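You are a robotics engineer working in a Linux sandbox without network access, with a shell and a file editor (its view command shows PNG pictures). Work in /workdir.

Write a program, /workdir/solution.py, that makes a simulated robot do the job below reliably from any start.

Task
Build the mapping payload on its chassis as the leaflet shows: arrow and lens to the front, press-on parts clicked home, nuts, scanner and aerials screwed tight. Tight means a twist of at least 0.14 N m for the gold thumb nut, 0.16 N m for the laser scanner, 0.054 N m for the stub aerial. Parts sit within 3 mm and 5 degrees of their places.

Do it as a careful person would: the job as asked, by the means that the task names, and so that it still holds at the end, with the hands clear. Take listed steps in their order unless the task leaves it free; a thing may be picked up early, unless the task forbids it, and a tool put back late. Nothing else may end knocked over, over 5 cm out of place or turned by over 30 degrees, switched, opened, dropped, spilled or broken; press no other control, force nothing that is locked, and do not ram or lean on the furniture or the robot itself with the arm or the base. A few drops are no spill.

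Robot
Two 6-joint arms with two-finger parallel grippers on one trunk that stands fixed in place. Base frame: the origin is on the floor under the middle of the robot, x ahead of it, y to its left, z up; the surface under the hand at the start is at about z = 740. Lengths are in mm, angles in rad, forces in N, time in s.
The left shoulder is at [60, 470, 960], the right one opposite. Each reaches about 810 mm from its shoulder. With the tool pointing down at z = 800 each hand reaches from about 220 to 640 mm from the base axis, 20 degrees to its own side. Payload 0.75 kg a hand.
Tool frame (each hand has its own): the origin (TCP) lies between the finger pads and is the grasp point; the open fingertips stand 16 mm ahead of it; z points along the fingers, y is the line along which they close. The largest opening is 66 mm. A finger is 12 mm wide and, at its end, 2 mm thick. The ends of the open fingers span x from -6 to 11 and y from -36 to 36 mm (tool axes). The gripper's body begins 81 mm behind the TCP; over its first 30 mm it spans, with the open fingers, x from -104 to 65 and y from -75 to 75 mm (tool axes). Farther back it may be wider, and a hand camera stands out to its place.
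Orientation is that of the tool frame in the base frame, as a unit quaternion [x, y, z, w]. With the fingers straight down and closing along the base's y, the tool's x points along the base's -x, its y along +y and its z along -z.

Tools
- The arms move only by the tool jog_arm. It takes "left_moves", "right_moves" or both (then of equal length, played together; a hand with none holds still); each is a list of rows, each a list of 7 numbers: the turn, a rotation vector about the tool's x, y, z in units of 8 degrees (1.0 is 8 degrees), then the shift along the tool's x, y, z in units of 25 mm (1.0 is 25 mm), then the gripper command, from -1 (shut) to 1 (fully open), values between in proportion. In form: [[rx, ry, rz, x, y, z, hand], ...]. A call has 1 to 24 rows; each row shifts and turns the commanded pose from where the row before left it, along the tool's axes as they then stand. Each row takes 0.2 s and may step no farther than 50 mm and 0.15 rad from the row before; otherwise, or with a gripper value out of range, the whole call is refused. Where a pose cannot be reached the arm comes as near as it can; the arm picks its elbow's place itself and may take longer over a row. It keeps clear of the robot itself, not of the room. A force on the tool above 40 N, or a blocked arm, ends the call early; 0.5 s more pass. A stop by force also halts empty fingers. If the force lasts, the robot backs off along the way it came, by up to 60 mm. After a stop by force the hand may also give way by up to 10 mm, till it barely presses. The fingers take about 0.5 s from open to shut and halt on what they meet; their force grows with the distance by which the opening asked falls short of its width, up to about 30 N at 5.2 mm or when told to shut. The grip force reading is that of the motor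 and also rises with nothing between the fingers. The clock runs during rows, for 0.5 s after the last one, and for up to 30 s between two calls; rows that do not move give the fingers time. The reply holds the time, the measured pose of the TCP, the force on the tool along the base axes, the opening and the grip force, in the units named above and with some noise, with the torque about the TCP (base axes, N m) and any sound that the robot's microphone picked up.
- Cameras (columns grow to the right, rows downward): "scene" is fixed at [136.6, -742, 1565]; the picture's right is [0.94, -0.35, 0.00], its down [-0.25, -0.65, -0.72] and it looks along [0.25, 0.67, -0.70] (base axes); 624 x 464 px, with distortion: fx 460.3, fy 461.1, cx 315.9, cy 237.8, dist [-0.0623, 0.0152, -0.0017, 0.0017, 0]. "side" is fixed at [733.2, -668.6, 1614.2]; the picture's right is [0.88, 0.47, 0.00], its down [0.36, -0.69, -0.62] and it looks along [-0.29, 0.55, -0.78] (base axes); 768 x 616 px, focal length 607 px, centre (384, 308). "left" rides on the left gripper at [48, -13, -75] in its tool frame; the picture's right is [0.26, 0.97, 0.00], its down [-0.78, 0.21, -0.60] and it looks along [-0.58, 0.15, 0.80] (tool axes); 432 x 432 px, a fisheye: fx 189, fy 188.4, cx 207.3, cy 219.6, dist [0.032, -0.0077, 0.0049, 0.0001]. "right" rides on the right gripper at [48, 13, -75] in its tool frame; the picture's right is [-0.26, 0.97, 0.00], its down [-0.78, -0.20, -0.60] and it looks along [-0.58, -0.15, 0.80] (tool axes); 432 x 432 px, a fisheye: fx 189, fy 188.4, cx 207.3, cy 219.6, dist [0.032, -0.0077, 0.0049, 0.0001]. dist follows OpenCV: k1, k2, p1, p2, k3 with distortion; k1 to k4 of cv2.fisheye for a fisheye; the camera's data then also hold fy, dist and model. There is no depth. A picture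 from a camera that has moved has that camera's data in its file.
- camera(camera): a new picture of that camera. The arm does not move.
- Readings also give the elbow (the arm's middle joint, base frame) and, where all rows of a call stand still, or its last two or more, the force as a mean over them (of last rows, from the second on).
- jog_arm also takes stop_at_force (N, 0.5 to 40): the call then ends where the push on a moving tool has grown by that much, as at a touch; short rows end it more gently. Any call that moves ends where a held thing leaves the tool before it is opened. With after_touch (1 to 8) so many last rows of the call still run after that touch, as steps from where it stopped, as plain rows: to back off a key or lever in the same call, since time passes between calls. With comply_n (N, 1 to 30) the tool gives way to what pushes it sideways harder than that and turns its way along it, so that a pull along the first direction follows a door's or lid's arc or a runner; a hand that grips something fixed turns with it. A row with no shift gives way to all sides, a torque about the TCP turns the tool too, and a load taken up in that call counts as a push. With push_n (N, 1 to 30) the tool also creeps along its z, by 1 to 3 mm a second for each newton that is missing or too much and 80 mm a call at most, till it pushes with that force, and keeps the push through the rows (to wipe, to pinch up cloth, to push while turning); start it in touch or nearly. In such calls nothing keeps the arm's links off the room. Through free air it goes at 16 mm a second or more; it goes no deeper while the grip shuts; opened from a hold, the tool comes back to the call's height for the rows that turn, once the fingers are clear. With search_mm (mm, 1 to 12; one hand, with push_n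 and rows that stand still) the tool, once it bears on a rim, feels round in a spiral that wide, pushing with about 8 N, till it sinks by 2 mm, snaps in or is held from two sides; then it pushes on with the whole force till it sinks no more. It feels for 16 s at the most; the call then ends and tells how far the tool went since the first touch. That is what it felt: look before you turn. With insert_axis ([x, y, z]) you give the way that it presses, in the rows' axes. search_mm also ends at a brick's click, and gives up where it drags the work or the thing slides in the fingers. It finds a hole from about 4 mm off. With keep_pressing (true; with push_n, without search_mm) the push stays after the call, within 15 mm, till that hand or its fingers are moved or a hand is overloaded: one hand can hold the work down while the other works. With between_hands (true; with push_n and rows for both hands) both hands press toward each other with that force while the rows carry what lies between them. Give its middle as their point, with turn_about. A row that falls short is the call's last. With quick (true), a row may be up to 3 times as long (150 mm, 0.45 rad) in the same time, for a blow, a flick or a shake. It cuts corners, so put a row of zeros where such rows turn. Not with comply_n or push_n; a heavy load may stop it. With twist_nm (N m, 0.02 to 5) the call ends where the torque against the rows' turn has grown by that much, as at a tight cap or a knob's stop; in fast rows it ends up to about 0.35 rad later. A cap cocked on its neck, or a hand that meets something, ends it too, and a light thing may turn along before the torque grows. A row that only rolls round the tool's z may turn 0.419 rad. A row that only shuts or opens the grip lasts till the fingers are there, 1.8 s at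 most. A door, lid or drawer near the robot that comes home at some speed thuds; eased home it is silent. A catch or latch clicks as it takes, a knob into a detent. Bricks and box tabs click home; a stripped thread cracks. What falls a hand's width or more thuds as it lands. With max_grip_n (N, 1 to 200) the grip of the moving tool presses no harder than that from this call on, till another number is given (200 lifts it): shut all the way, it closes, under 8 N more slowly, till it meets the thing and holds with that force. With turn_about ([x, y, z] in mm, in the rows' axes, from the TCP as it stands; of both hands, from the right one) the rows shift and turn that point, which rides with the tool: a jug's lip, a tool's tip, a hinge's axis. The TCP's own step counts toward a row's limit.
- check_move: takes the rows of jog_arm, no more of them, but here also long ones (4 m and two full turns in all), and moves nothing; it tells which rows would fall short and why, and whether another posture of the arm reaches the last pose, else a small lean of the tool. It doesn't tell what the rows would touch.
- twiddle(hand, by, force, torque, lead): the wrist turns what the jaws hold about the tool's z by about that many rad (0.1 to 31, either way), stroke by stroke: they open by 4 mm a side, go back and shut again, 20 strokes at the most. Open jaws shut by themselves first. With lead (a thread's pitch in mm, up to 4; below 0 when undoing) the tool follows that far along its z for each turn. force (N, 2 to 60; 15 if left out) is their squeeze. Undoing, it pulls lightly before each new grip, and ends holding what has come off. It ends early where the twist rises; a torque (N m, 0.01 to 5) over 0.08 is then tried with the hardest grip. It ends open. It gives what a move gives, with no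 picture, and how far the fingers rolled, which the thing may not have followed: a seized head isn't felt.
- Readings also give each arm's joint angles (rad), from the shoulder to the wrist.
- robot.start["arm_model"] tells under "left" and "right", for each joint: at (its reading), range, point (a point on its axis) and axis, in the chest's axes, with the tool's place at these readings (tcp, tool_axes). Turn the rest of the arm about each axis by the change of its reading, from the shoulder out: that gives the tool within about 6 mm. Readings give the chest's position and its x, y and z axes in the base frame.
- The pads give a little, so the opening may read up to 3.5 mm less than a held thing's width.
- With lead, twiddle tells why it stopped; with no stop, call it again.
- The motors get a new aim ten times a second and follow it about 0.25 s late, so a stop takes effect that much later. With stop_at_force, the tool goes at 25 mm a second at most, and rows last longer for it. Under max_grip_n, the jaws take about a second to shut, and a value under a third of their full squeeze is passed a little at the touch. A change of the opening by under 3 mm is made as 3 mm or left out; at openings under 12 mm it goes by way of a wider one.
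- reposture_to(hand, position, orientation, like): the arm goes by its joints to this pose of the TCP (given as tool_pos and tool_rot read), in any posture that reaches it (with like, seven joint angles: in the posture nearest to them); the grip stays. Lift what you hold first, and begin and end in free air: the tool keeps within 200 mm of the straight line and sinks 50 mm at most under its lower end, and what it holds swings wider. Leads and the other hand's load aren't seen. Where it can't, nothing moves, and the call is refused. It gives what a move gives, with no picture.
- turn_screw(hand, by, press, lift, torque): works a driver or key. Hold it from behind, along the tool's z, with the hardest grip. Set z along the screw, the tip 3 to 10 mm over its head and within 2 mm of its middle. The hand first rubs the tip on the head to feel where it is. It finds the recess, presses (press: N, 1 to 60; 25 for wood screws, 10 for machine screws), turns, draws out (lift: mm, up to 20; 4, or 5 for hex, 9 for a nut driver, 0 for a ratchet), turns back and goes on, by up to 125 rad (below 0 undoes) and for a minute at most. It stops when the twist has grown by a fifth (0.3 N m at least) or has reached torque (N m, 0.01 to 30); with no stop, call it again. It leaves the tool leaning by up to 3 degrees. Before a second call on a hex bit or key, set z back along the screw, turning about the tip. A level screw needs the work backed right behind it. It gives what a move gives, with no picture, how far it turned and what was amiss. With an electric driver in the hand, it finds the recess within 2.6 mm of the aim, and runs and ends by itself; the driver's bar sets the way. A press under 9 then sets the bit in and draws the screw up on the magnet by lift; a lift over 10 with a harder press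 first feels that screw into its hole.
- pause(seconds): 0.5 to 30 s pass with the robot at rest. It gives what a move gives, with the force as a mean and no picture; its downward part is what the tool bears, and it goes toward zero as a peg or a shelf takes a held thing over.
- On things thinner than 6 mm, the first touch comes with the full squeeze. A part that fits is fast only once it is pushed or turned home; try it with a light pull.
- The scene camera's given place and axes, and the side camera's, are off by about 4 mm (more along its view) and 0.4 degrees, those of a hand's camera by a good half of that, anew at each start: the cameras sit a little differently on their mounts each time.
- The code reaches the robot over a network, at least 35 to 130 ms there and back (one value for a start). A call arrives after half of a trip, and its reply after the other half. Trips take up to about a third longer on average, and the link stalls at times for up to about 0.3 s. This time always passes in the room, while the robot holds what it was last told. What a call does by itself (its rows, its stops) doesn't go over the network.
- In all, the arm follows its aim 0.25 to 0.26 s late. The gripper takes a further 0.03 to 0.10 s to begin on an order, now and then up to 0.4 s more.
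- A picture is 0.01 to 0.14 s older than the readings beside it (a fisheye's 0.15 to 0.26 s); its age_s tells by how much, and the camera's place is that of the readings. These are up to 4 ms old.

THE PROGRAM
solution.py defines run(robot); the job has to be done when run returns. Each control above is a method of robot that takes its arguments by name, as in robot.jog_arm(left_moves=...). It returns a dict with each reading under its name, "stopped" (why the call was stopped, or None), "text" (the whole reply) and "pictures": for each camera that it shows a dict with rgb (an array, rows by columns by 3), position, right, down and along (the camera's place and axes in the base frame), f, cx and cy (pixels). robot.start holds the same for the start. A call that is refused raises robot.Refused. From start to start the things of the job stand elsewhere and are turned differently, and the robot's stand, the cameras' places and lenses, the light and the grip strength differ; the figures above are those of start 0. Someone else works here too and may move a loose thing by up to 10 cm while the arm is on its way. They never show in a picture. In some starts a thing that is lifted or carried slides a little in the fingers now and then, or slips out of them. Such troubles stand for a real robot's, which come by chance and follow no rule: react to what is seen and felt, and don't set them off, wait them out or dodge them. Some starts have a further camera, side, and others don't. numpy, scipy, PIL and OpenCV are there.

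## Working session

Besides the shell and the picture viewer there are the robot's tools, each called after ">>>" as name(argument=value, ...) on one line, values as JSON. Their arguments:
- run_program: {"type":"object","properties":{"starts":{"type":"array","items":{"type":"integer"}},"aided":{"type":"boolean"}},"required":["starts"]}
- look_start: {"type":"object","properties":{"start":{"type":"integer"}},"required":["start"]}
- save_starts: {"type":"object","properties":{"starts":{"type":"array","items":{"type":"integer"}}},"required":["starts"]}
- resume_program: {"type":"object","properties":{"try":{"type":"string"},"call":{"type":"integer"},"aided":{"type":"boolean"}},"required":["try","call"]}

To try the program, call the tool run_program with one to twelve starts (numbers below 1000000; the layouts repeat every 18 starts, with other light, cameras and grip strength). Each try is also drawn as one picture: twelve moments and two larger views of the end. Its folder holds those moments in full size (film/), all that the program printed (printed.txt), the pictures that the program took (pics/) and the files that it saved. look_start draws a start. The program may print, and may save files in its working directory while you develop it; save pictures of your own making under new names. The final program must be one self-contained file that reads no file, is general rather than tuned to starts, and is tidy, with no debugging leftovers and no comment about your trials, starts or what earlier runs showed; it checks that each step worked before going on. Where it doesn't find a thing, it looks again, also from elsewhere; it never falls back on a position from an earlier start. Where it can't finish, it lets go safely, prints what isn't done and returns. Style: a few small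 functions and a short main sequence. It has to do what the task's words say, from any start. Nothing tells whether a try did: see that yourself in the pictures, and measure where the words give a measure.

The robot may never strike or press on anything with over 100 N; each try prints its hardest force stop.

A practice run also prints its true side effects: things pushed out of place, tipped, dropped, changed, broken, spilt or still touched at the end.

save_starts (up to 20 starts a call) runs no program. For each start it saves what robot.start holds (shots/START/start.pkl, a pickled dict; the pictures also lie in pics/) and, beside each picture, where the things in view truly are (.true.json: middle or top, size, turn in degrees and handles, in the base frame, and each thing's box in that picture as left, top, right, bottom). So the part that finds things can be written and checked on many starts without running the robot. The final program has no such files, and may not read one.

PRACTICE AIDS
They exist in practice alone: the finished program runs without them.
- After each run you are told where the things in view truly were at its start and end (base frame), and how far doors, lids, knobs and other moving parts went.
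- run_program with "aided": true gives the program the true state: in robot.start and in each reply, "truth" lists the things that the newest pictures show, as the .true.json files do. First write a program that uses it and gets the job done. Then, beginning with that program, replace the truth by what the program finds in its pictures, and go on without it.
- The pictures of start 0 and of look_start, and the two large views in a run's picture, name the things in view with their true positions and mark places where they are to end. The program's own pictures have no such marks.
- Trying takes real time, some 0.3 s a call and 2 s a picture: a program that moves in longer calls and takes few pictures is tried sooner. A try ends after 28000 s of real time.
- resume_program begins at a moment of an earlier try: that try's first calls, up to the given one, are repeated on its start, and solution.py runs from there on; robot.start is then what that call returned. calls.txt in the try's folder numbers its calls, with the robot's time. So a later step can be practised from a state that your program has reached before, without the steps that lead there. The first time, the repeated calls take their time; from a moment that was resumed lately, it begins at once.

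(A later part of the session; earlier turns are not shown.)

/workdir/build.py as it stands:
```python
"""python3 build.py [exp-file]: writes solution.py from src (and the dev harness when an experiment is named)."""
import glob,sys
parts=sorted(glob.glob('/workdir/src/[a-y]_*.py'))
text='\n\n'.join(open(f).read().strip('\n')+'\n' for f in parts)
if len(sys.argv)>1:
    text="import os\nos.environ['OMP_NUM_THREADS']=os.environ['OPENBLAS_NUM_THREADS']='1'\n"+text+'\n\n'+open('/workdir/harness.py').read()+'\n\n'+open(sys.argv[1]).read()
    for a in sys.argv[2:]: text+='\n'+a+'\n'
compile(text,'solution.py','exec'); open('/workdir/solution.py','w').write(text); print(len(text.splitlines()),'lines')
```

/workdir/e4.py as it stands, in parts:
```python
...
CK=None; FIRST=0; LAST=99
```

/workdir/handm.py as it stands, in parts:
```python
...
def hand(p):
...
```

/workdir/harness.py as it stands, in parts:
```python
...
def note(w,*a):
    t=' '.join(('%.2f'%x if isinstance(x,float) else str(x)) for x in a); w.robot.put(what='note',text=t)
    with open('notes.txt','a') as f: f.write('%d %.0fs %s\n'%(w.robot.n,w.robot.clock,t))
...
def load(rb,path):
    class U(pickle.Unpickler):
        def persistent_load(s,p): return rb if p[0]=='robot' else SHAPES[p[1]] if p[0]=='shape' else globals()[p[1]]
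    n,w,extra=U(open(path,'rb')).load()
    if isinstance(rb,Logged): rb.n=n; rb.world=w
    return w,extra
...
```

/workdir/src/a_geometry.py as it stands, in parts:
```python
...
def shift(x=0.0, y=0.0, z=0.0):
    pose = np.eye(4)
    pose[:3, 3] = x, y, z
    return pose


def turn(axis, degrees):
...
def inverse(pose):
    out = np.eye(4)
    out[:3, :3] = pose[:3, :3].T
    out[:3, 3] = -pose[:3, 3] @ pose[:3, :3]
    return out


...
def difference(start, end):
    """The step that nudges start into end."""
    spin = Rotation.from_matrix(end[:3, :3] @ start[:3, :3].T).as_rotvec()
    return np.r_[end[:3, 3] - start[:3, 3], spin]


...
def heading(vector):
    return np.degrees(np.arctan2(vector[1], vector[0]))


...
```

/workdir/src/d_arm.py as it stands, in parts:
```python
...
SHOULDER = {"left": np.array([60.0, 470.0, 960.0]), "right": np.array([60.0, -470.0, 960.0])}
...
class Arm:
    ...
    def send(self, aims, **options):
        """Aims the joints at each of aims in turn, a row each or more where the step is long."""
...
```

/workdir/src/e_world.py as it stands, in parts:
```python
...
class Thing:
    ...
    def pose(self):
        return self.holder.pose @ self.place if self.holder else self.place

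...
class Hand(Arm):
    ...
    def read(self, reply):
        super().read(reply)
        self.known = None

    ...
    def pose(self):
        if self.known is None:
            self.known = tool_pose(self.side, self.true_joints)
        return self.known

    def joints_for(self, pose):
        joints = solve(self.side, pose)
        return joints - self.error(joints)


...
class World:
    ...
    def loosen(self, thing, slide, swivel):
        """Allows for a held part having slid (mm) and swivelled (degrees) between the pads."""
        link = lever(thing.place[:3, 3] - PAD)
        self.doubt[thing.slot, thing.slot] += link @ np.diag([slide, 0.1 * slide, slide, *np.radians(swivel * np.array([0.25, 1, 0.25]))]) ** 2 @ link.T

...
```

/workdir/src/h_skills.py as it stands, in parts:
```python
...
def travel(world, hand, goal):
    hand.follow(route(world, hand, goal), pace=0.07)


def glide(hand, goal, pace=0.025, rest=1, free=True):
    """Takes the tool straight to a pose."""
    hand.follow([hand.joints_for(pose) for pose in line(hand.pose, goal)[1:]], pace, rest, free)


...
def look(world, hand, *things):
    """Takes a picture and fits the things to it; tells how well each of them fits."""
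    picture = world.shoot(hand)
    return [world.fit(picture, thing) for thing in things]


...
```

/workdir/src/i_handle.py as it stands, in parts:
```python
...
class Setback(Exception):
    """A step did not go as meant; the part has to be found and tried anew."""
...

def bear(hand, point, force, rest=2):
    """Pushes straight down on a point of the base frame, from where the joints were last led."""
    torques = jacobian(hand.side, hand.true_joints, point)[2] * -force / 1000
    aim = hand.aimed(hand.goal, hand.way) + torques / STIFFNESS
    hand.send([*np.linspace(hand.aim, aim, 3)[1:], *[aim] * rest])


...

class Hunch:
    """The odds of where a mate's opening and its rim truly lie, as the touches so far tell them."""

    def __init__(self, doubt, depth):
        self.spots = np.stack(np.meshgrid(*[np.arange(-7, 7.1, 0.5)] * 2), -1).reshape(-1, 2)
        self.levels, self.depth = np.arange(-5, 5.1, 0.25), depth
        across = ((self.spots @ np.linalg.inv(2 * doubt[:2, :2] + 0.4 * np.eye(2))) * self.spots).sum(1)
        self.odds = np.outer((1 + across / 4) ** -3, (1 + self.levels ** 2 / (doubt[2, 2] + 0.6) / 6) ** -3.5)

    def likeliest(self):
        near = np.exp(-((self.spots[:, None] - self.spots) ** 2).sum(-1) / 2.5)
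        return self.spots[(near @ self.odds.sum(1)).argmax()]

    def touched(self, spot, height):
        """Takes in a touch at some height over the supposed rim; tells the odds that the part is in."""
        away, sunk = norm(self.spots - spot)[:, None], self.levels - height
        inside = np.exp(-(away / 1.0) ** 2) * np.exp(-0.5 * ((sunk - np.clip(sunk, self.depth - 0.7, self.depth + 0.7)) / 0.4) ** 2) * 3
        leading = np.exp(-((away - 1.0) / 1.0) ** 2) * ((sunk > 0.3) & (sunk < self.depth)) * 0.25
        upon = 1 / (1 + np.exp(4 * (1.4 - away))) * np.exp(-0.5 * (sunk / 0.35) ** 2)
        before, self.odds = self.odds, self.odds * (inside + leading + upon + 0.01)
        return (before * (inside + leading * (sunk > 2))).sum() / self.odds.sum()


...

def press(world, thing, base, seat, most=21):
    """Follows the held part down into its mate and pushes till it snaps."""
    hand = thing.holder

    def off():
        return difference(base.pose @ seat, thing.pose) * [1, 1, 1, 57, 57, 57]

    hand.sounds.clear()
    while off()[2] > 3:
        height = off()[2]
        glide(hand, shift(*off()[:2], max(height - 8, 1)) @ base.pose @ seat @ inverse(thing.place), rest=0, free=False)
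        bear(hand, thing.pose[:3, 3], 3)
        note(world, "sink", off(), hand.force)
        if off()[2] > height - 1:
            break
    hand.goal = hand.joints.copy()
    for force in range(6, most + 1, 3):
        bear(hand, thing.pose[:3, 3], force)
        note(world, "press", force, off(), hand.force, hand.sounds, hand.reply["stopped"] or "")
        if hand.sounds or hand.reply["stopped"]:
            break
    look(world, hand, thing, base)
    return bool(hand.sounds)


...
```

```bash
cd /workdir; grep -v -e CHECK -e " look " runs/022_start6/notes.txt | cut -c1-150
```

```text
24 62s left [  44.64   -2.54   -3.72 -122.78   37.23   -7.81] [-0.86 -0.73 -2.8 ]
43 107s right [ 16.39   2.18   2.43 -56.2   10.78 -32.13] [ 1.52 -0.36 -1.05]
43 107s PLAN damper 2.12 left True [ 0.49  0.09 -0.87] [ 0.   -0.87 -0.5 ] [-0.    0.5  -0.87]
55 127s take damper left miss [ 0.38 -0.54  2.18] gap 11.60 of 16
57 129s held 0.62 [-0.12  0.3  -0.5  -0.03 -0.08 -0.  ] gap 11.60
64 140s doubt [0.26 1.12 0.24 2.23 0.72 1.47]
67 143s probe [0. 0.] [ 0.74 -0.59  4.77 -0.13 -0.14 -0.1 ] [-6.52  1.7  11.02] 0.15 []
71 148s probe [0. 0.] [ 0.42 -1.01  2.44  0.09 -0.14 -0.04] [-1.12 -0.23  7.43] 0.98 []
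72 150s press 6 [ 0.83 -1.36  0.93  0.08 -0.18  0.04] [-6.95  2.52 13.04] [] 
73 151s press 9 [ 0.86 -1.52  0.62  0.03 -0.04  0.06] [-6.91  2.45 16.99] [] 
74 153s press 12 [ 0.99 -1.58  0.55  0.03 -0.34 -0.1 ] [-6.1   3.09 19.47] [] 
75 154s press 15 [ 0.9  -1.51  0.53  0.03 -0.33 -0.1 ] [-7.67  3.55 24.43] [] 
76 155s press 18 [ 1.02 -1.58  0.51  0.14 -0.23 -0.19] [-7.75  3.17 27.87] [] 
77 157s press 21 [ 0.96 -1.57  0.51  0.19 -0.3  -0.27] [-7.5   3.43 32.14] [] 
82 161s loose 0.54 0.54 [ 0.52 -0.09  1.14 -0.03  0.07 -0.  ]
91 180s push 6 left [ 1.51 -0.62  1.9  -0.18 -0.41  0.16] [-0.96  1.95 17.32] [] 
92 182s push 9 left [ 1.63 -0.92  1.88 -0.23 -0.47  0.26] [-0.93  1.77 20.35] [] 
93 183s push 12 left [-0.12 -0.26  1.33  0.05 -0.06  0.28] [-7.78  7.44 23.71] ['snap'] 
96 186s built True 0.51 0.39 [ 0.42  0.29  1.26 -0.06  0.12 -0.  ]
96 186s PLAN damper 1.38 left True [-0.02  0.5  -0.87] [ 0.   -0.87 -0.5 ] [-0.    0.5  -0.87]
108 205s take damper left miss [0.01 0.46 1.3 ] gap 11.60 of 16
110 206s held 0.65 [ 1.97  0.53 -2.59 -0.53  0.17  0.89] gap 11.60
117 217s doubt [0.24 1.01 0.24 2.1  0.68 1.47]
122 223s probe [0. 0.] [-0.11 -1.18  4.14 -0.31  0.32  0.07] [-5.37  2.26  9.77] 0.47 ['snap']
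130 234s probe [ 0.  -0.5] [-0.43 -1.4   2.44 -0.28  0.04 -0.  ] [-4.76 -0.07  8.06] 0.98 ['snap']
131 235s press 6 [-0.28 -1.53  1.09 -0.35  0.13  0.12] [-4.32  1.4  10.9 ] [] 
132 237s press 9 [-0.13 -1.9  -0.03 -0.34  0.13 -0.  ] [-4.27  0.71 14.24] ['snap'] 
137 241s built True 0.54 0.57 [ 0.04 -0.04  0.31 -0.09  0.05  0.  ]
137 241s PLAN damper 7.62 left False [ 0.37 -0.44 -0.82] [ 0.2   0.54 -0.82] [0.28 0.77 0.57]
146 260s take damper left miss [0.85 0.27 0.65] gap 16.00 of 23.25
148 262s held 0.41 [-1.09 -0.16  1.69 -0.33 -0.94  0.2 ] gap 16.00
155 280s set down [-1.48  0.72 -1.06  0.11  0.24  0.12]
159 284s lies 0.64
159 284s PLAN damper 1.63 left True [ 0.36 -0.53 -0.77] [ 0.2  -0.74 -0.64] [-0.17  0.62 -0.77]
171 305s take damper left miss [0.98 0.06 1.89] gap 11.60 of 16
173 307s held 0.56 [-0.88  0.47 -3.5   0.55 -7.39 -0.53] gap 11.60
180 321s doubt [0.35 0.76 0.38 0.95 0.66 1.43]
183 325s probe [0. 0.] [ 0.55 -0.34  4.46 -0.12 -0.19  0.16] [-0.16  1.55  7.74] 0.38 ['snap']
191 335s probe [0. 0.] [ 0.71 -2.12  5.5  -0.45 -0.24  0.17] [ 2.01 -2.19  8.35] 0.10 ['snap']
199 345s probe [0. 0.] [ 0.45 -1.2   4.38 -0.25 -0.21 -0.12] [-4.31  5.6   8.93] 0.58 ['snap']
203 350s probe [ 0.5 -0.5] [ 0.89 -1.08  4.15 -0.29 -0.01  0.26] [ 1.39 -0.6  10.97] 0.92 ['snap']
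205 353s sink [ 0.81 -1.15  4.23 -0.25  0.26 -0.03] [-4.76  7.78 11.87]
206 354s press 6 [ 0.82 -1.18  4.21 -0.27  0.42  0.11] [-8.91 12.   13.26] [] 
207 356s press 9 [ 0.87 -1.27  4.13 -0.27  0.41  0.02] [-3.2   5.34 17.6 ] [] 
208 357s press 12 [ 0.79 -1.33  4.15 -0.35  0.56 -0.01] [-7.29 10.04 21.9 ] [] 
209 358s press 15 [ 0.85 -1.33  4.06 -0.37  0.35  0.06] [ 5.47 -5.   28.66] [] 
210 359s press 18 [ 0.82 -1.35  4.01 -0.39  0.32  0.09] [ 5.4 -3.9 29. ] [] 
211 361s press 21 [ 0.64 -1.28  4.2  -0.9   0.19  0.46] [ 6.31 -7.09 29.23] [] 
216 365s loose 0.63 0.56 [ 0.02 -0.29  0.66  0.08  0.06  0.  ]
226 388s push 6 right [ 1.06 -0.44  0.37  0.12 -0.28 -0.32] [ 0.51 -1.33 15.77] ['snap'] 
229 390s built True 0.53 None [-0.05 -0.16  0.75  0.08  0.16  0.  ]
229 390s PLAN damper 2.27 left True [-0.07  0.5  -0.87] [ 0.62 -0.61 -0.5 ] [-0.35  0.35 -0.87]
242 412s take damper left miss [-0.01  0.37  1.23] gap 11.60 of 16
244 414s held 0.61 [ 1.9   0.3  -1.9  -0.02 -0.93  0.31] gap 11.20
251 426s doubt [0.85 0.67 0.24 1.52 1.89 1.46]
256 433s probe [0. 0.] [ 0.19 -0.39  1.49 -0.1   0.04 -0.1 ] [-1.49  3.46  7.82] 0.98 []
257 434s press 6 [ 0.64 -0.91  0.95 -0.37  0.3   0.18] [-5.47 10.05 14.12] [] 
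258 436s press 9 [ 0.95 -0.87 -0.28 -0.21  0.04  0.16] [-3.94  6.71 16.39] ['snap'] 
263 440s built True 0.67 0.63 [ 0.08  0.01  0.19 -0.09 -0.06  0.  ]
263 440s PLAN deck 1.64 left True [ 0.    0.17 -0.98] [ 0.   -0.17 -0.98] [ 0.   -0.98  0.17]
275 461s take deck left miss [ 0.61 -0.58  1.03] gap 57.50 of 58
277 462s held 0.57 [ 0.73  0.09  0.18 -0.14 -0.11 -0.02] gap 57.50
284 476s doubt [0.15 0.18 0.23 0.12 0.13 0.07]
287 480s probe [0. 0.] [ 1.61 -1.67  7.17 -0.51 -0.32  0.18] [-5.89  7.98  7.99] 0.00 ['snap']
291 485s probe [0. 0.] [ 0.19 -0.07  5.75  0.04  0.03 -0.06] [-8.26 10.84 10.38] 0.04 ['snap']
295 490s probe [0. 0.] [0.28 0.38 5.26 0.01 0.01 0.11] [-6.89  8.7  10.61] 0.27 ['snap']
303 500s probe [0. 0.] [-0.12  0.26  0.38  0.31  0.18  0.12] [-8.89 10.13  7.66] 0.72 ['snap']
307 505s probe [-0.5  0. ] [-0.87  1.12  0.27  0.29  0.29  0.21] [-7.8   9.4   8.93] 0.97 ['snap']
308 506s press 6 [-0.9   0.93  0.2   0.27  0.4   0.12] [-8.33 10.47 13.54] [] 
309 508s press 9 [-0.74  0.85 -0.99  0.21  0.36  0.27] [-0.34  0.49 16.8 ] [] 
310 509s press 12 [-0.95  0.82 -2.31  0.21  0.37  0.34] [ 2.42 -3.05 20.54] [] 
311 511s press 15 [-0.87  0.74 -2.85  0.22  0.34  0.17] [-6.97  8.45 21.82] [] 
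312 512s press 18 [-0.96  0.81 -3.97  0.28  0.4   0.17] [ 1.21 -1.45 25.3 ] [] 
313 514s press 21 [-0.88  0.8  -5.26  0.43  0.42  0.21] [-6.8   9.08 26.37] [] 
318 518s loose 0.55 0.62 [-0.1   0.39  0.82  0.07  0.01 -0.04]
327 535s push 6 left [  0.77 -48.7   53.55  -6.48  -4.48  -2.13] [-0.4  0.9  1.5] [] stopped in row 5 (left hand): the force on the tool passed its li
341 560s push 6 right [ 1.22 -0.06  5.06  0.27 -0.18  0.04] [-2.63 -4.96 23.58] [] 
342 561s push 9 right [ 1.29  0.01  5.01  0.27 -0.36  0.01] [-5.12 -6.03 27.86] [] 
343 563s push 12 right [ 1.31 -0.02  4.93  0.2  -0.42  0.09] [-3.38 -4.68 29.51] [] 
344 564s push 15 right [ 1.46 -0.01  4.8   0.31 -0.39 -0.03] [-1.52 -3.29 34.34] [] 
345 566s push 18 right [ 1.38 -0.14  4.79  0.38 -0.33 -0.12] [-7.16 -7.44 36.02] [] 
346 567s push 21 right [ 3.64 -0.51  5.62  0.72 -0.58 -0.29] [-6.37 -7.89 38.37] [] stopped in row 4 (right hand): the force on the tool passed its li
349 570s built False 0.55 0.51 [-0.13  0.4   0.7   0.17  0.05 -0.02]
349 570s PLAN board 2.71 right True [ 0.24  0.08 -0.97] [-0.    0.26 -0.97] [ 0.   -0.97 -0.26]
357 581s take board right miss [ 0.62 -0.3   0.41] gap 44.20 of 45
359 583s held 0.65 [-0.27 -0.23 -0.06 -0.25  0.    0.24] gap 44.20
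365 591s doubt [0.16 0.35 0.32 0.25 0.31 0.17]
370 598s probe [0. 0.] [ 0.55 -0.3   2.09  0.18 -0.04  0.08] [2.2  2.65 9.45] 0.93 []
371 599s press 6 [ 0.76 -0.18  1.68  0.24 -0.11  0.05] [ 3.6   4.37 13.56] [] 
372 601s press 9 [ 0.69 -0.09  0.75  0.3  -0.05 -0.03] [ 4.19  5.74 15.38] ['snap'] 
377 605s built True 0.60 0.65 [ 0.03  0.26  0.84  0.21 -0.03  0.05]
```

```bash
cd /workdir && grep -v -e CHECK -e " look " runs/022_start13/notes.txt | cut -c1-130 | awk '!/press (9|12|15|18) .*\[\]/ && !/push (9|12|15|18|21) .*\[\] $/' | head -120; grep -n -i "stopped" runs/022_start6/calls.txt | head
```

```text
24 62s left [-11.19   0.96  -0.54  32.93   5.89 -24.17] [ 0.84 -0.12  0.74]
42 107s right [ -4.8    3.8   -2.94  -2.4   23.48 -37.42] [-2.82  0.16  3.03]
42 107s PLAN damper 4.32 left False [ 0.  0. -1.] [ 0.  0. -1.] [-0.07 -1.   -0.  ]
52 122s take damper left miss [ 0.12 -0.32  0.42] gap 12.00 of 16
54 124s held 0.46 [ 0.33 -0.   -1.41 -0.08  1.58 -0.75] gap 12.00
59 132s set down [ 2.98 -0.6  -0.42 -0.11 -0.47 -0.16]
63 137s lies 0.55
63 137s PLAN damper 1.13 left True [-0.05 -0.57 -0.82] [-0.   -0.82 -0.57] [ 0.    0.57 -0.82]
74 150s take damper left miss [-0.69  0.16  0.37] gap 12.00 of 16
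76 152s held 0.64 [ 1.91  0.   -0.95  0.27 -0.82 -0.53] gap 12.00
83 166s doubt [0.24 0.98 0.24 1.97 0.66 1.46]
90 175s probe [0. 0.] [ 0.35  0.25  5.59 -0.06 -0.02 -0.11] [-13.09  11.54  14.79] 0.04 []
96 183s probe [ 0.  -0.5] [ 0.42 -0.94  6.72 -0.25 -0.28 -0.08] [-1.92  3.32  9.1 ] 0.05 []
102 191s probe [0. 1.] [ 0.15  1.19  4.74 -0.02 -0.05  0.14] [-6.07  7.76 12.97] 0.52 []
110 202s probe [0. 1.] [ 0.77  0.47  5.87 -0.19 -0.31 -0.  ] [-8.88  8.83 12.59] 0.43 []
114 207s probe [0.  0.5] [ 1.09 -0.73  6.59 -0.06 -0.3  -0.17] [-8.41  5.97 12.59] 0.35 []
122 218s probe [0.  0.5] [ 2.08 -1.22  6.87 -0.58 -0.38  0.21] [ 4.31 -2.    9.32] 0.08 []
128 226s probe [0. 1.] [-0.85  2.    1.91  0.08 -0.08  0.  ] [-5.47  2.48  8.25] 0.98 []
129 227s press 6 [-0.28  1.43  1.55 -0.17 -0.24  0.07] [-4.48  3.64 13.32] [] 
130 229s press 9 [-0.28  1.28  0.56 -0.2  -0.12  0.16] [-7.28  5.44 19.62] ['snap'] 
135 233s built True 0.55 0.57 [ 0.08  0.    0.29 -0.08  0.03  0.  ]
135 233s PLAN damper 1.22 left True [-0.38 -0.43 -0.82] [-0.   -0.82 -0.57] [ 0.    0.57 -0.82]
147 253s take damper left miss [-0.38 -0.04  0.57] gap 12.00 of 16
149 255s held 0.61 [ 1.03  0.1  -0.83 -0.07  0.39 -0.09] gap 12.00
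156 268s doubt [0.24 0.95 0.26 2.06 0.68 1.46]
161 275s probe [0. 0.] [ 0.95 -1.28  7.32 -0.52 -0.12 -0.38] [-10.94   9.99  14.46] 0.00 ['snap']
169 286s probe [0.  0.5] [ 1.71  0.09  7.36 -0.47  0.    0.18] [-4.05  4.6  11.02] 0.00 ['snap']
173 292s probe [-0.5  0.5] [ 0.6  -1.22  7.24 -0.43  0.13 -0.08] [-8.42  7.49 12.34] 0.00 ['snap']
181 302s probe [-0.5  1. ] [ 0.71 -0.55  7.38 -0.31 -0.27 -0.14] [-4.43  2.61  8.99] 0.00 ['snap']
187 311s probe [-0.5  1.5] [ 0.56  1.32  6.9  -0.25 -0.33 -0.24] [-6.38  9.75 12.87] 0.00 ['snap']
193 319s probe [-0.5  1.5] [-0.09  1.39  6.24 -0.49 -0.11  0.22] [-6.81  7.67 13.72] 0.00 ['snap']
199 327s probe [-0.5  1.5] [ 0.16  1.65  6.3  -0.19  0.04  0.1 ] [-6.19  5.99 12.4 ] 0.00 ['snap']
205 335s probe [-0.5  1.5] [ 1.04  0.13  7.08 -0.49 -0.24  0.25] [ 2.77 -0.06 10.84] 0.01 ['snap']
213 346s probe [-0.5  1.5] [ 0.09 -0.32  7.43 -0.51 -0.06  0.15] [-6.73  6.6  13.33] 0.02 ['snap']
221 357s probe [-0.5  2. ] [ 0.46  1.44  6.59 -0.44  0.11  0.  ] [-10.97  10.07  12.5 ] 0.05 ['snap']
229 368s probe [-0.5  2. ] [-0.32  2.51  2.42 -0.16 -0.13  0.21] [-2.57  3.54  8.6 ] 0.99 ['snap']
230 369s press 6 [-0.16  2.58  2.25 -0.17 -0.3   0.1 ] [-3.72  2.78 12.01] [] 
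231 371s press 9 [-0.32  2.51  1.2  -0.18 -0.22  0.16] [-4.14  6.44 17.13] ['snap'] 
236 376s built True 0.56 0.59 [ 0.22  0.03  0.34 -0.09  0.02 -0.01]
236 376s PLAN damper 4.71 left False [-0. -0. -1.] [-0. -0. -1.] [ 0.14  0.99 -0.  ]
245 389s take damper left miss [ 0.04  0.53 -0.21] gap 12.00 of 16
247 391s held 0.52 [-0.6   0.04 -0.91 -0.05  1.55 -0.28] gap 12.00
252 398s set down [-1.14 -1.57 -0.2  -0.4  -0.03  0.33]
256 402s lies 0.52
256 402s PLAN damper 1.59 right True [ 0.06  0.5  -0.87] [-0.22  0.84 -0.5 ] [ 0.13 -0.48 -0.87]
270 428s take damper right miss [ 0.86 -0.11  1.39] gap 12.00 of 16
272 430s held 0.58 [ 3.02 -0.27  0.06  0.31  0.67 -0.48] gap 12.00
279 445s doubt [0.27 1.01 0.23 2.14 0.69 1.46]
284 452s probe [0. 0.] [ 0.35  0.51  4.59  0.21  0.21 -0.29] [-3.34  0.06  8.48] 0.25 []
288 457s probe [0. 0.] [ 0.08  0.93  1.59 -0.05 -0.12 -0.3 ] [3.52 2.22 4.42] 0.98 []
289 458s press 6 [ 0.61  1.18  1.14  0.2  -0.03 -0.55] [-2.27 -1.26 12.24] [] 
291 461s press 12 [ 0.73  1.33 -0.08  0.13 -0.06 -0.72] [ 6.03  2.01 16.42] ['snap'] 
296 466s built True 0.56 0.62 [-0.24  0.02  0.42  0.11  0.02 -0.  ]
296 466s PLAN damper 2.15 left True [ 0.34  0.46 -0.82] [ 0.58 -0.58 -0.57] [-0.4   0.41 -0.82]
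308 489s take damper left miss [0.15 0.84 0.45] gap 12.20 of 16
310 491s held 0.65 [ 0.49  0.08 -1.43 -0.14 -0.22  0.14] gap 12.00
317 503s doubt [0.79 0.67 0.26 1.58 1.85 1.47]
324 512s probe [0. 0.] [ 0.41 -0.91  7.36 -0.19 -0.29 -0.11] [ 2.11 -0.78 10.16] 0.01 ['snap']
330 520s probe [-0.5  0.5] [ 0.07 -0.69  7.18 -0.57 -0.33 -0.26] [-0.62  0.24  8.74] 0.01 ['snap']
336 529s probe [-1.  1.] [-0.69 -1.13  7.23 -0.54 -0.31 -0.39] [-1.7   1.1  11.62] 0.01 ['snap']
342 537s probe [-1.  1.] [-0.98 -0.18  6.05 -0.05 -0.21 -0.13] [-5.84  9.49 13.47] 0.07 ['snap']
346 543s probe [-1.  1.] [-0.75 -0.33  6.68 -0.2  -0.37 -0.19] [-3.25  3.8   9.37] 0.25 ['snap']
354 554s probe [-1.   0.5] [-1.72  0.52  2.13  0.39  0.02  0.08] [-9.   15.72 15.19] 0.99 ['snap']
355 556s press 6 [-1.45  0.29  1.73  0.6  -0.02  0.13] [-10.73  18.53  20.13] [] 
359 562s press 18 [-1.41  0.07  1.91  0.8  -0.12  0.37] [-10.2   15.54  32.6 ] ['snap'] stopped in row 4 (left hand): the force on
364 566s built True 0.62 0.57 [ 0.17 -0.07  0.81 -0.03 -0.02  0.  ]
364 566s PLAN deck 0.94 left True [-0.   -0.5  -0.87] [-0.   -0.5  -0.87] [-0.   -0.87  0.5 ]
372 581s take deck left miss [ 1.24  0.28 -0.  ] gap 57.60 of 58
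374 583s held 0.52 [-0.04  0.02 -0.18  0.44 -0.05  0.13] gap 57.60
380 592s doubt [0.15 0.18 0.23 0.11 0.13 0.07]
387 601s probe [0. 0.] [-0.38 -0.56  5.75 -0.33 -0.05 -0.3 ] [-2.2   3.87 12.11] 0.03 ['snap', 'pop']
395 612s probe [0.  0.5] [-0.4   0.49  1.85 -0.2  -0.01  0.06] [-6.75  5.    6.78] 0.99 ['snap', 'pop']
396 613s press 6 [-0.22  0.44  1.66 -0.28  0.08  0.15] [-6.89  6.21 12.88] [] 
401 620s press 21 [-0.41  0.79 -2.21 -0.41  0.17  0.28] [-0.67 -1.19 26.26] [] 
406 625s loose 0.56 0.56 [-0.13  0.49  1.28 -0.1   0.3   0.15]
415 636s push 6 left [ 3.42 -1.32 12.78 -0.86 -1.07 -0.29] [-9.48 13.28 30.92] [] 
416 638s push 9 left [ 3.49 -1.17 13.26 -0.77 -1.06 -0.21] [-9.7  12.38 35.42] [] stopped in row 4 (left hand): the force on the t
428 662s push 6 right [ -3.27  -2.38 -12.97  -0.52   0.75   0.41] [-2.83 -1.8   1.93] [] 
434 670s push 24 right [ -4.75  -4.97 -19.66  -1.27   1.24  -0.05] [-2.03 -2.82 21.39] [] 
437 673s built False 0.51 0.23 [-0.13  0.49  1.28 -0.1   0.3   0.15]
437 673s PLAN board 2.59 left True [-0.42  0.01 -0.91] [-0.   -0.42 -0.91] [ 0.   -0.91  0.42]
450 695s take board left miss [ 1.51 -0.21  0.51] gap 44.20 of 45
452 697s held 0.70 [ 0.26  0.19 -0.13  0.05 -0.44  0.41] gap 44.20
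459 709s doubt [0.94 0.85 1.16 0.57 0.6  0.28]
466 718s probe [0. 0.] [ 1.22 -0.63  6.3  -0.47 -0.02 -0.03] [-8.37  8.59 15.48] 0.06 []
474 728s probe [-0.5  0. ] [ 0.83 -0.69  6.31 -0.47 -0.1   0.23] [-0.11  0.34 14.24] 0.13 []
482 739s probe [-0.5  0. ] [ 1.15  0.04  6.25 -0.22 -0.39  0.09] [-5.82  6.95 11.97] 0.24 []
490 749s probe [0. 0.] [-0.84 -1.42  6.2  -0.73 -0.03 -0.17] [-5.33  4.9  12.85] 0.07 []
498 760s probe [-1.  1.] [ 0.13 -0.25  6.33 -0.41 -0.13  0.23] [-9.44  9.72 10.89] 0.16 []
502 765s probe [-0.5  1. ] [-0.64  0.56  6.05 -0.15  0.21  0.2 ] [-6.89  7.67 10.72] 0.12 []
510 776s probe [0. 0.] [ 1.92 -1.74  6.17 -0.48 -0.26  0.21] [-0.84  1.54 13.33] 0.02 []
518 786s probe [0.5 2. ] [ 0.93 -0.58  6.52 -0.73 -0.14 -0.05] [ 3.29 -4.47 13.25] 0.07 []
524 794s probe [0.5 2. ] [ 2.96  0.37  6.   -0.42 -0.58  0.08] [ 3.94 -3.21 14.57] 0.00 []
528 799s probe [0.5 2.5] [ 1.03  0.99  5.75 -0.36 -0.17 -0.  ] [-3.84  3.62 12.98] 0.00 []
534 807s probe [0.  2.5] [-0.38  1.41  5.74 -0.18  0.25 -0.02] [-9.9   9.69 10.92] 0.00 []
542 817s probe [-2.5  0.5] [-0.79  0.01  5.54 -0.12 -0.3   0.1 ] [ 0.34  1.02 10.47] 0.00 []
```

View /workdir/runs/022_start6/film.png

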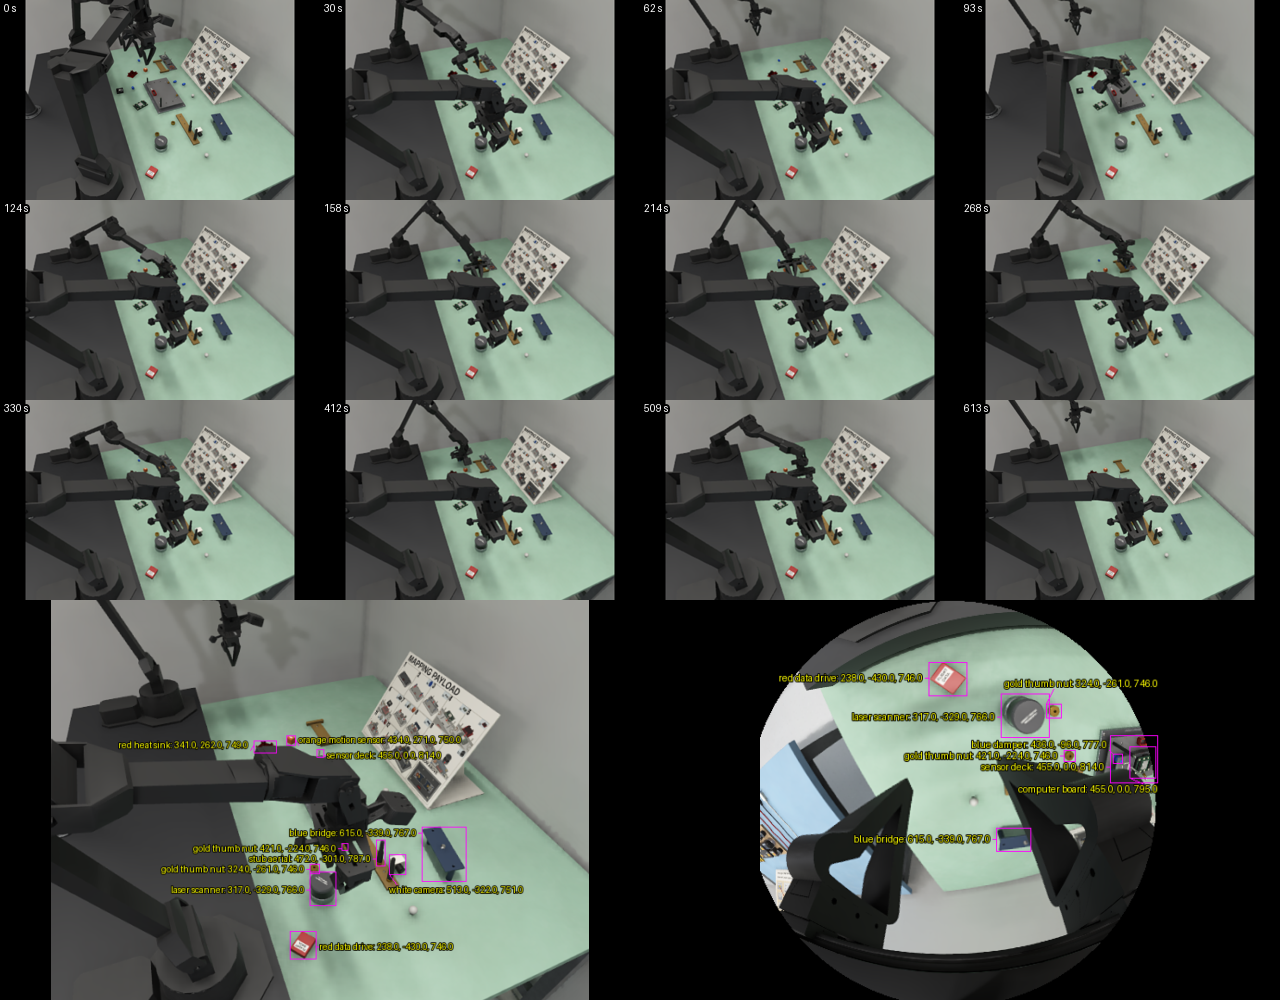

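```bash
cd /workdir
grep -n CHECK runs/022_start13/notes.txt runs/022_start6/notes.txt | cut -d: -f1,3 | tr '\n' ' '
python3 - <<'E'
p='/workdir/src/i_handle.py'; s=open(p).read()
a=s.index('class Hunch:'); b=s.index('def press(')
new='''class Fitting:
    """A held part on its way into its seat on a base. Offsets count outward from the arm, across, and up."""

    def __init__(self, world, thing, base, seat):
        self.world, self.thing, self.base, self.seat, self.hand = world, thing, base, seat, thing.holder
        self.axes = turn("z", heading((base.pose @ seat)[:3, 3] - SHOULDER[self.hand.side]))[:3, :3]

    def tool(self, *offset):
        return shift(*self.axes @ offset) @ self.base.pose @ self.seat @ inverse(self.thing.place)

    @property
    def offset(self):
        return (self.thing.pose - self.base.pose @ self.seat)[:3, 3] @ self.axes

    def hover(self, rim):
        """Comes near in stages, looking at the part and its base."""
        travel(self.world, self.hand, self.tool(-6, 0, rim + 25))
        self.world.loosen(self.thing, 1.0, 2)
        look(self.world, self.hand, self.thing, self.base)
        glide(self.hand, self.tool(-6, 0, rim + 9))
        look(self.world, self.hand, self.thing, self.base)

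    def lean_on(self, force, *offset, rest=1):
        """Leads the part to an offset while it bears down."""
        goal = self.hand.joints_for(self.tool(*offset))
        self.hand.way = np.where(np.abs(goal - self.hand.goal) > 3e-4, np.sign(goal - self.hand.goal), self.hand.way)
        self.hand.way[1], self.hand.goal = 1, goal
        bear(self.hand, self.thing.pose[:3, 3], force, rest)

    def sweep(self, rim, lane, reach=3.0, force=3.0):
        """Sets the part on the rim short of the opening and slides it outward; tells whether it dropped in."""
        glide(self.hand, self.tool(-reach - 3, lane, rim + 9), rest=0)
        glide(self.hand, self.tool(-reach - 1, lane, rim + 3))
        lane -= np.clip(self.offset[1] - lane, -1, 1) / 2
        glide(self.hand, self.tool(-reach - 0.5, lane, rim - 2), rest=0, free=False)
        self.lean_on(force, -reach - 0.5, lane, min(self.offset[2], rim - 1))
        top, track = self.offset[2], [self.offset]
        for ahead in np.arange(-reach + 0.5, reach + 3):
            self.lean_on(force, ahead, lane, self.offset[2], rest=0)
            track.append(self.offset)
            top = max(top, self.offset[2])
            if self.offset[2] < min(top - 2.2, rim) or self.offset[0] > reach or self.offset[0] < ahead - 3:
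                break
        note(self.world, "sweep", lane, " ".join("(%.1f %.1f %.1f)" % tuple(t) for t in track))
        return self.offset[2] < min(max(top, rim - 0.8) - 2.2, rim)

    def enter(self, rim):
        self.hover(rim)
        for lane in (0, 1.8, -1.8, 0.6, -0.6, 3.4, -3.4):
            if self.sweep(rim, lane):
                return
            glide(self.hand, self.tool(*self.offset[:2], rim + 10), rest=0, free=False)
        raise Setback(f"the {self.thing.kind} does not go in")


'''
open(p,'w').write(s[:a]+new+s[b:])
s=open(p).read()
s=s.replace("hand.send([*np.linspace(hand.aim, aim, 3)[1:], *[aim] * rest])","hand.send([(hand.aim + aim) / 2] * (rest > 0) + [aim] * max(rest, 1))").replace("def bear(hand, point, force, rest=2):","def bear(hand, point, force, rest=3):")
open(p,'w').write(s)
E
cat > e6.py <<'E'
def experiment(rb):
    w,ex=load(rb,CK); x=[t for t in w.things if t.holder][0]; h=x.holder; base=[t for t in w.things if t.kind==BASE][0]
    f=Fitting(w,x,base,ex['var']); f.hover(RIM)
    for lane in LANES:
        before=x.place.copy(); ok=f.sweep(RIM,lane)
        glide(h,f.tool(*f.offset[:2],RIM+10),rest=0,free=False); w.loosen(x,.5,3); q=look(w,h,x)
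        note(w,ok,q[0],difference(before,x.place)*[1,1,1,57,57,57],h.gap,h.sounds)
BASE='chassis'; RIM=5.8; LANES=(0,0,1,-1,2,-2,3,-3,1,0)
E
python3 build.py e6.py "CK='/workdir/runs/022_start13/ck_held1.pkl'"
```

```text
runs/022_start13/notes.txt:42 107s CHECKPOINT step0 call 42 runs/022_start13/notes.txt:76 152s CHECKPOINT held0 call 76 runs/022_start13/notes.txt:135 233s CHECKPOINT step1 call 135 runs/022_start13/notes.txt:149 255s CHECKPOINT held1 call 149 runs/022_start13/notes.txt:236 376s CHECKPOINT step2 call 236 runs/022_start13/notes.txt:272 430s CHECKPOINT held2 call 272 runs/022_start13/notes.txt:296 466s CHECKPOINT step3 call 296 runs/022_start13/notes.txt:310 491s CHECKPOINT held3 call 310 runs/022_start13/notes.txt:364 566s CHECKPOINT step4 call 364 runs/022_start13/notes.txt:374 583s CHECKPOINT held4 call 374 runs/022_start13/notes.txt:405 625s CHECKPOINT loose4 call 405 runs/022_start13/notes.txt:437 673s CHECKPOINT step5 call 437 runs/022_start13/notes.txt:452 697s CHECKPOINT held5 call 452 runs/022_start6/notes.txt:43 107s CHECKPOINT step0 call 43 runs/022_start6/notes.txt:57 129s CHECKPOINT held0 call 57 runs/022_start6/notes.txt:81 161s CHECKPOINT loose0 call 81 runs/022_start6/notes.txt:96 186s CHECKPOINT step1 call 96 runs/022_start6/notes.txt:110 206s CHECKPOINT held1 call 110 runs/022_start6/notes.txt:137 241s CHECKPOINT step2 call 137 runs/022_start6/notes.txt:173 307s CHECKPOINT held2 call 173 runs/022_start6/notes.txt:215 365s CHECKPOINT loose2 call 215 runs/022_start6/notes.txt:229 390s CHECKPOINT step3 call 229 runs/022_start6/notes.txt:244 414s CHECKPOINT held3 call 244 runs/022_start6/notes.txt:263 440s CHECKPOINT step4 call 263 runs/022_start6/notes.txt:277 462s CHECKPOINT held4 call 277 runs/022_start6/notes.txt:317 518s CHECKPOINT loose4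 call 317 runs/022_start6/notes.txt:349 570s CHECKPOINT step5 call 349 runs/022_start6/notes.txt:359 583s CHECKPOINT held5 call 359 runs/022_start6/notes.txt:377 605s CHECKPOINT end call 377 1508 lines
```

>>> resume_program(try="runs/022_start13", call=149)

```text
start 13: the program ran to its end; ended at 377 s after 115 calls; force stops 1, the hardest at 40 N; side effects: mp damper is still touched; picture: runs/023_start13/film.png
truly, at the start (base frame, mm): sensor deck middle [550.0, 235.0, 783.0], turned -90.0 degrees; red heat sink middle [338.0, -56.0, 749.0], turned 63.0 degrees; orange motion sensor middle [445.0, 420.0, 750.0], turned -5.0 degrees; blue bridge middle [567.0, -165.0, 767.0], turned -82.0 degrees; blue damper middle [324.0, 86.0, 748.0], turned -132.0 degrees; blue damper middle [366.0, 208.0, 748.0], turned 82.0 degrees; blue damper middle [399.0, 131.0, 748.0], turned -154.0 degrees; blue damper middle [405.0, 242.0, 748.0], turned 54.0 degrees; computer board middle [375.0, 358.0, 748.0], turned 178.0 degrees; small fan middle [268.0, 323.0, 746.0], turned -15.0 degrees; white camera middle [354.0, -249.0, 751.0], turned -6.0 degrees; gold thumb nut middle [445.0, -278.0, 746.0], turned -61.0 degrees; gold thumb nut middle [318.0, -296.0, 746.0], turned -119.0 degrees; laser scanner middle [284.0, -470.0, 766.0], turned 91.0 degrees; red data drive middle [469.0, -587.0, 746.0], turned -63.0 degrees; stub aerial middle [472.0, -351.0, 787.0], turned -90.0 degrees
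truly, at the end (base frame, mm): sensor deck middle [550.0, 235.0, 783.0], turned -90.0 degrees; red heat sink middle [338.0, -56.0, 749.0], turned 63.0 degrees; orange motion sensor middle [445.0, 420.0, 750.0], turned -5.0 degrees; blue bridge middle [567.0, -165.0, 767.0], turned -82.0 degrees; blue damper middle [441.0, 40.0, 794.0], turned 78.0 degrees; blue damper middle [366.0, 208.0, 748.0], turned 82.0 degrees; blue damper middle [474.0, 46.0, 777.0], turned 76.0 degrees; blue damper middle [405.0, 242.0, 748.0], turned 54.0 degrees; computer board middle [375.0, 358.0, 748.0], turned 178.0 degrees; small fan middle [268.0, 323.0, 746.0], turned -15.0 degrees; white camera middle [354.0, -249.0, 751.0], turned -6.0 degrees; gold thumb nut middle [445.0, -278.0, 746.0], turned -61.0 degrees; gold thumb nut middle [318.0, -296.0, 746.0], turned -119.0 degrees; laser scanner middle [284.0, -470.0, 766.0], turned 91.0 degrees; red data drive middle [469.0, -587.0, 746.0], turned -63.0 degrees; stub aerial middle [472.0, -351.0, 787.0], turned -90.0 degrees
```

```bash
cd /workdir; cat $(ls -d runs/* | tail -1)/notes.txt
```

```text
160 274s sweep 0.40 (-2.4 -0.2 5.7) (-2.4 0.5 5.0) (-2.3 0.3 2.3)
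162 275s True 0.45 [ 0.19  0.   -0.49 -0.21  0.33  0.31] 14.40 ['snap']
171 284s sweep 0.22 (-2.8 0.7 3.8) (-2.5 0.6 2.4) (-1.8 0.6 2.5) (-1.7 0.9 2.6) (-1.6 0.8 2.5) (-1.6 0.8 2.4)
173 286s True 0.44 [ 0.15 -0.03 -0.31  0.1  -0.28  0.1 ] 14.40 ['snap']
179 293s sweep 1.50 (-3.3 1.0 5.9) (-3.3 1.0 5.0) (-3.1 1.2 2.7)
181 294s True 0.43 [ 0.11  0.03 -0.17 -0.07 -0.39  0.19] 14.40 ['snap']
192 306s sweep -0.50 (-2.1 -1.3 7.1) (-1.9 -1.3 7.2) (-1.7 -1.2 7.1) (-0.6 -1.1 7.1) (0.1 -1.0 7.1) (0.8 -1.1 7.3) (2.5 -1.0 6.9) (3.1 -1.0 7.0)
194 307s False 0.44 [ 0.14 -0.01 -0.15  0.18  0.92  0.11] 14.40 ['snap']
203 317s sweep 2.34 (-3.3 1.6 4.2) (-2.6 1.6 2.5) (-2.4 1.6 2.4) (-2.0 1.6 2.2) (-1.9 1.5 2.1) (-1.9 1.5 2.1)
205 318s True 0.45 [ 0.11 -0.01 -0.21 -0.09  0.9   0.07] 14.40 ['snap']
217 330s sweep -2.38 (-1.2 -1.1 7.3) (-1.3 -1.2 7.3) (-1.3 -1.1 7.3) (-1.3 -1.2 7.3) (-0.4 -1.3 7.3) (0.8 -1.3 7.4) (1.9 -1.3 7.1) (2.4 -1.4 7.2) (3.1 -1.6 7.2)
219 332s False 0.43 [ 0.04 -0.04 -0.19  0.19  0.13 -0.05] 14.40 ['snap']
224 338s sweep 3.28 (-2.9 2.6 5.8) (-3.6 1.8 2.7)
226 339s True 0.47 [ 0.13  0.   -0.08  0.1   0.19  0.06] 14.40 ['snap']
239 352s sweep -3.07 (-2.7 -2.2 7.3) (-2.8 -2.3 7.3) (-2.6 -2.3 7.3) (-2.5 -2.3 7.2) (-1.2 -2.4 7.3) (-0.8 -2.5 7.4) (0.5 -2.4 7.4) (2.0 -2.4 7.4) (2.8 -2.3 7.4) (3.2 -2.5 7.2)
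241 353s False 0.43 [-0.04 -0.02 -0.12  0.22 -0.19  0.02] 14.40 ['snap']
250 363s sweep 1.50 (-3.7 1.8 3.6) (-3.2 2.0 2.4) (-2.7 2.0 2.2) (-2.6 2.0 2.2) (-2.2 2.1 2.2) (-2.7 1.9 1.1)
252 365s True 0.45 [ 0.13  0.02 -0.23  0.14  0.6   0.22] 14.40 ['snap', 'snap']
262 375s sweep -0.50 (-1.1 1.7 7.5) (-1.0 1.6 7.6) (-0.9 1.6 7.6) (-0.8 1.7 7.6) (0.9 1.4 7.6) (2.9 1.0 7.7) (3.0 1.0 7.7)
264 377s False 0.45 [ 0.05  0.01 -0.01 -0.2   0.31  0.25] 14.40 ['snap', 'snap', 'pop']
```

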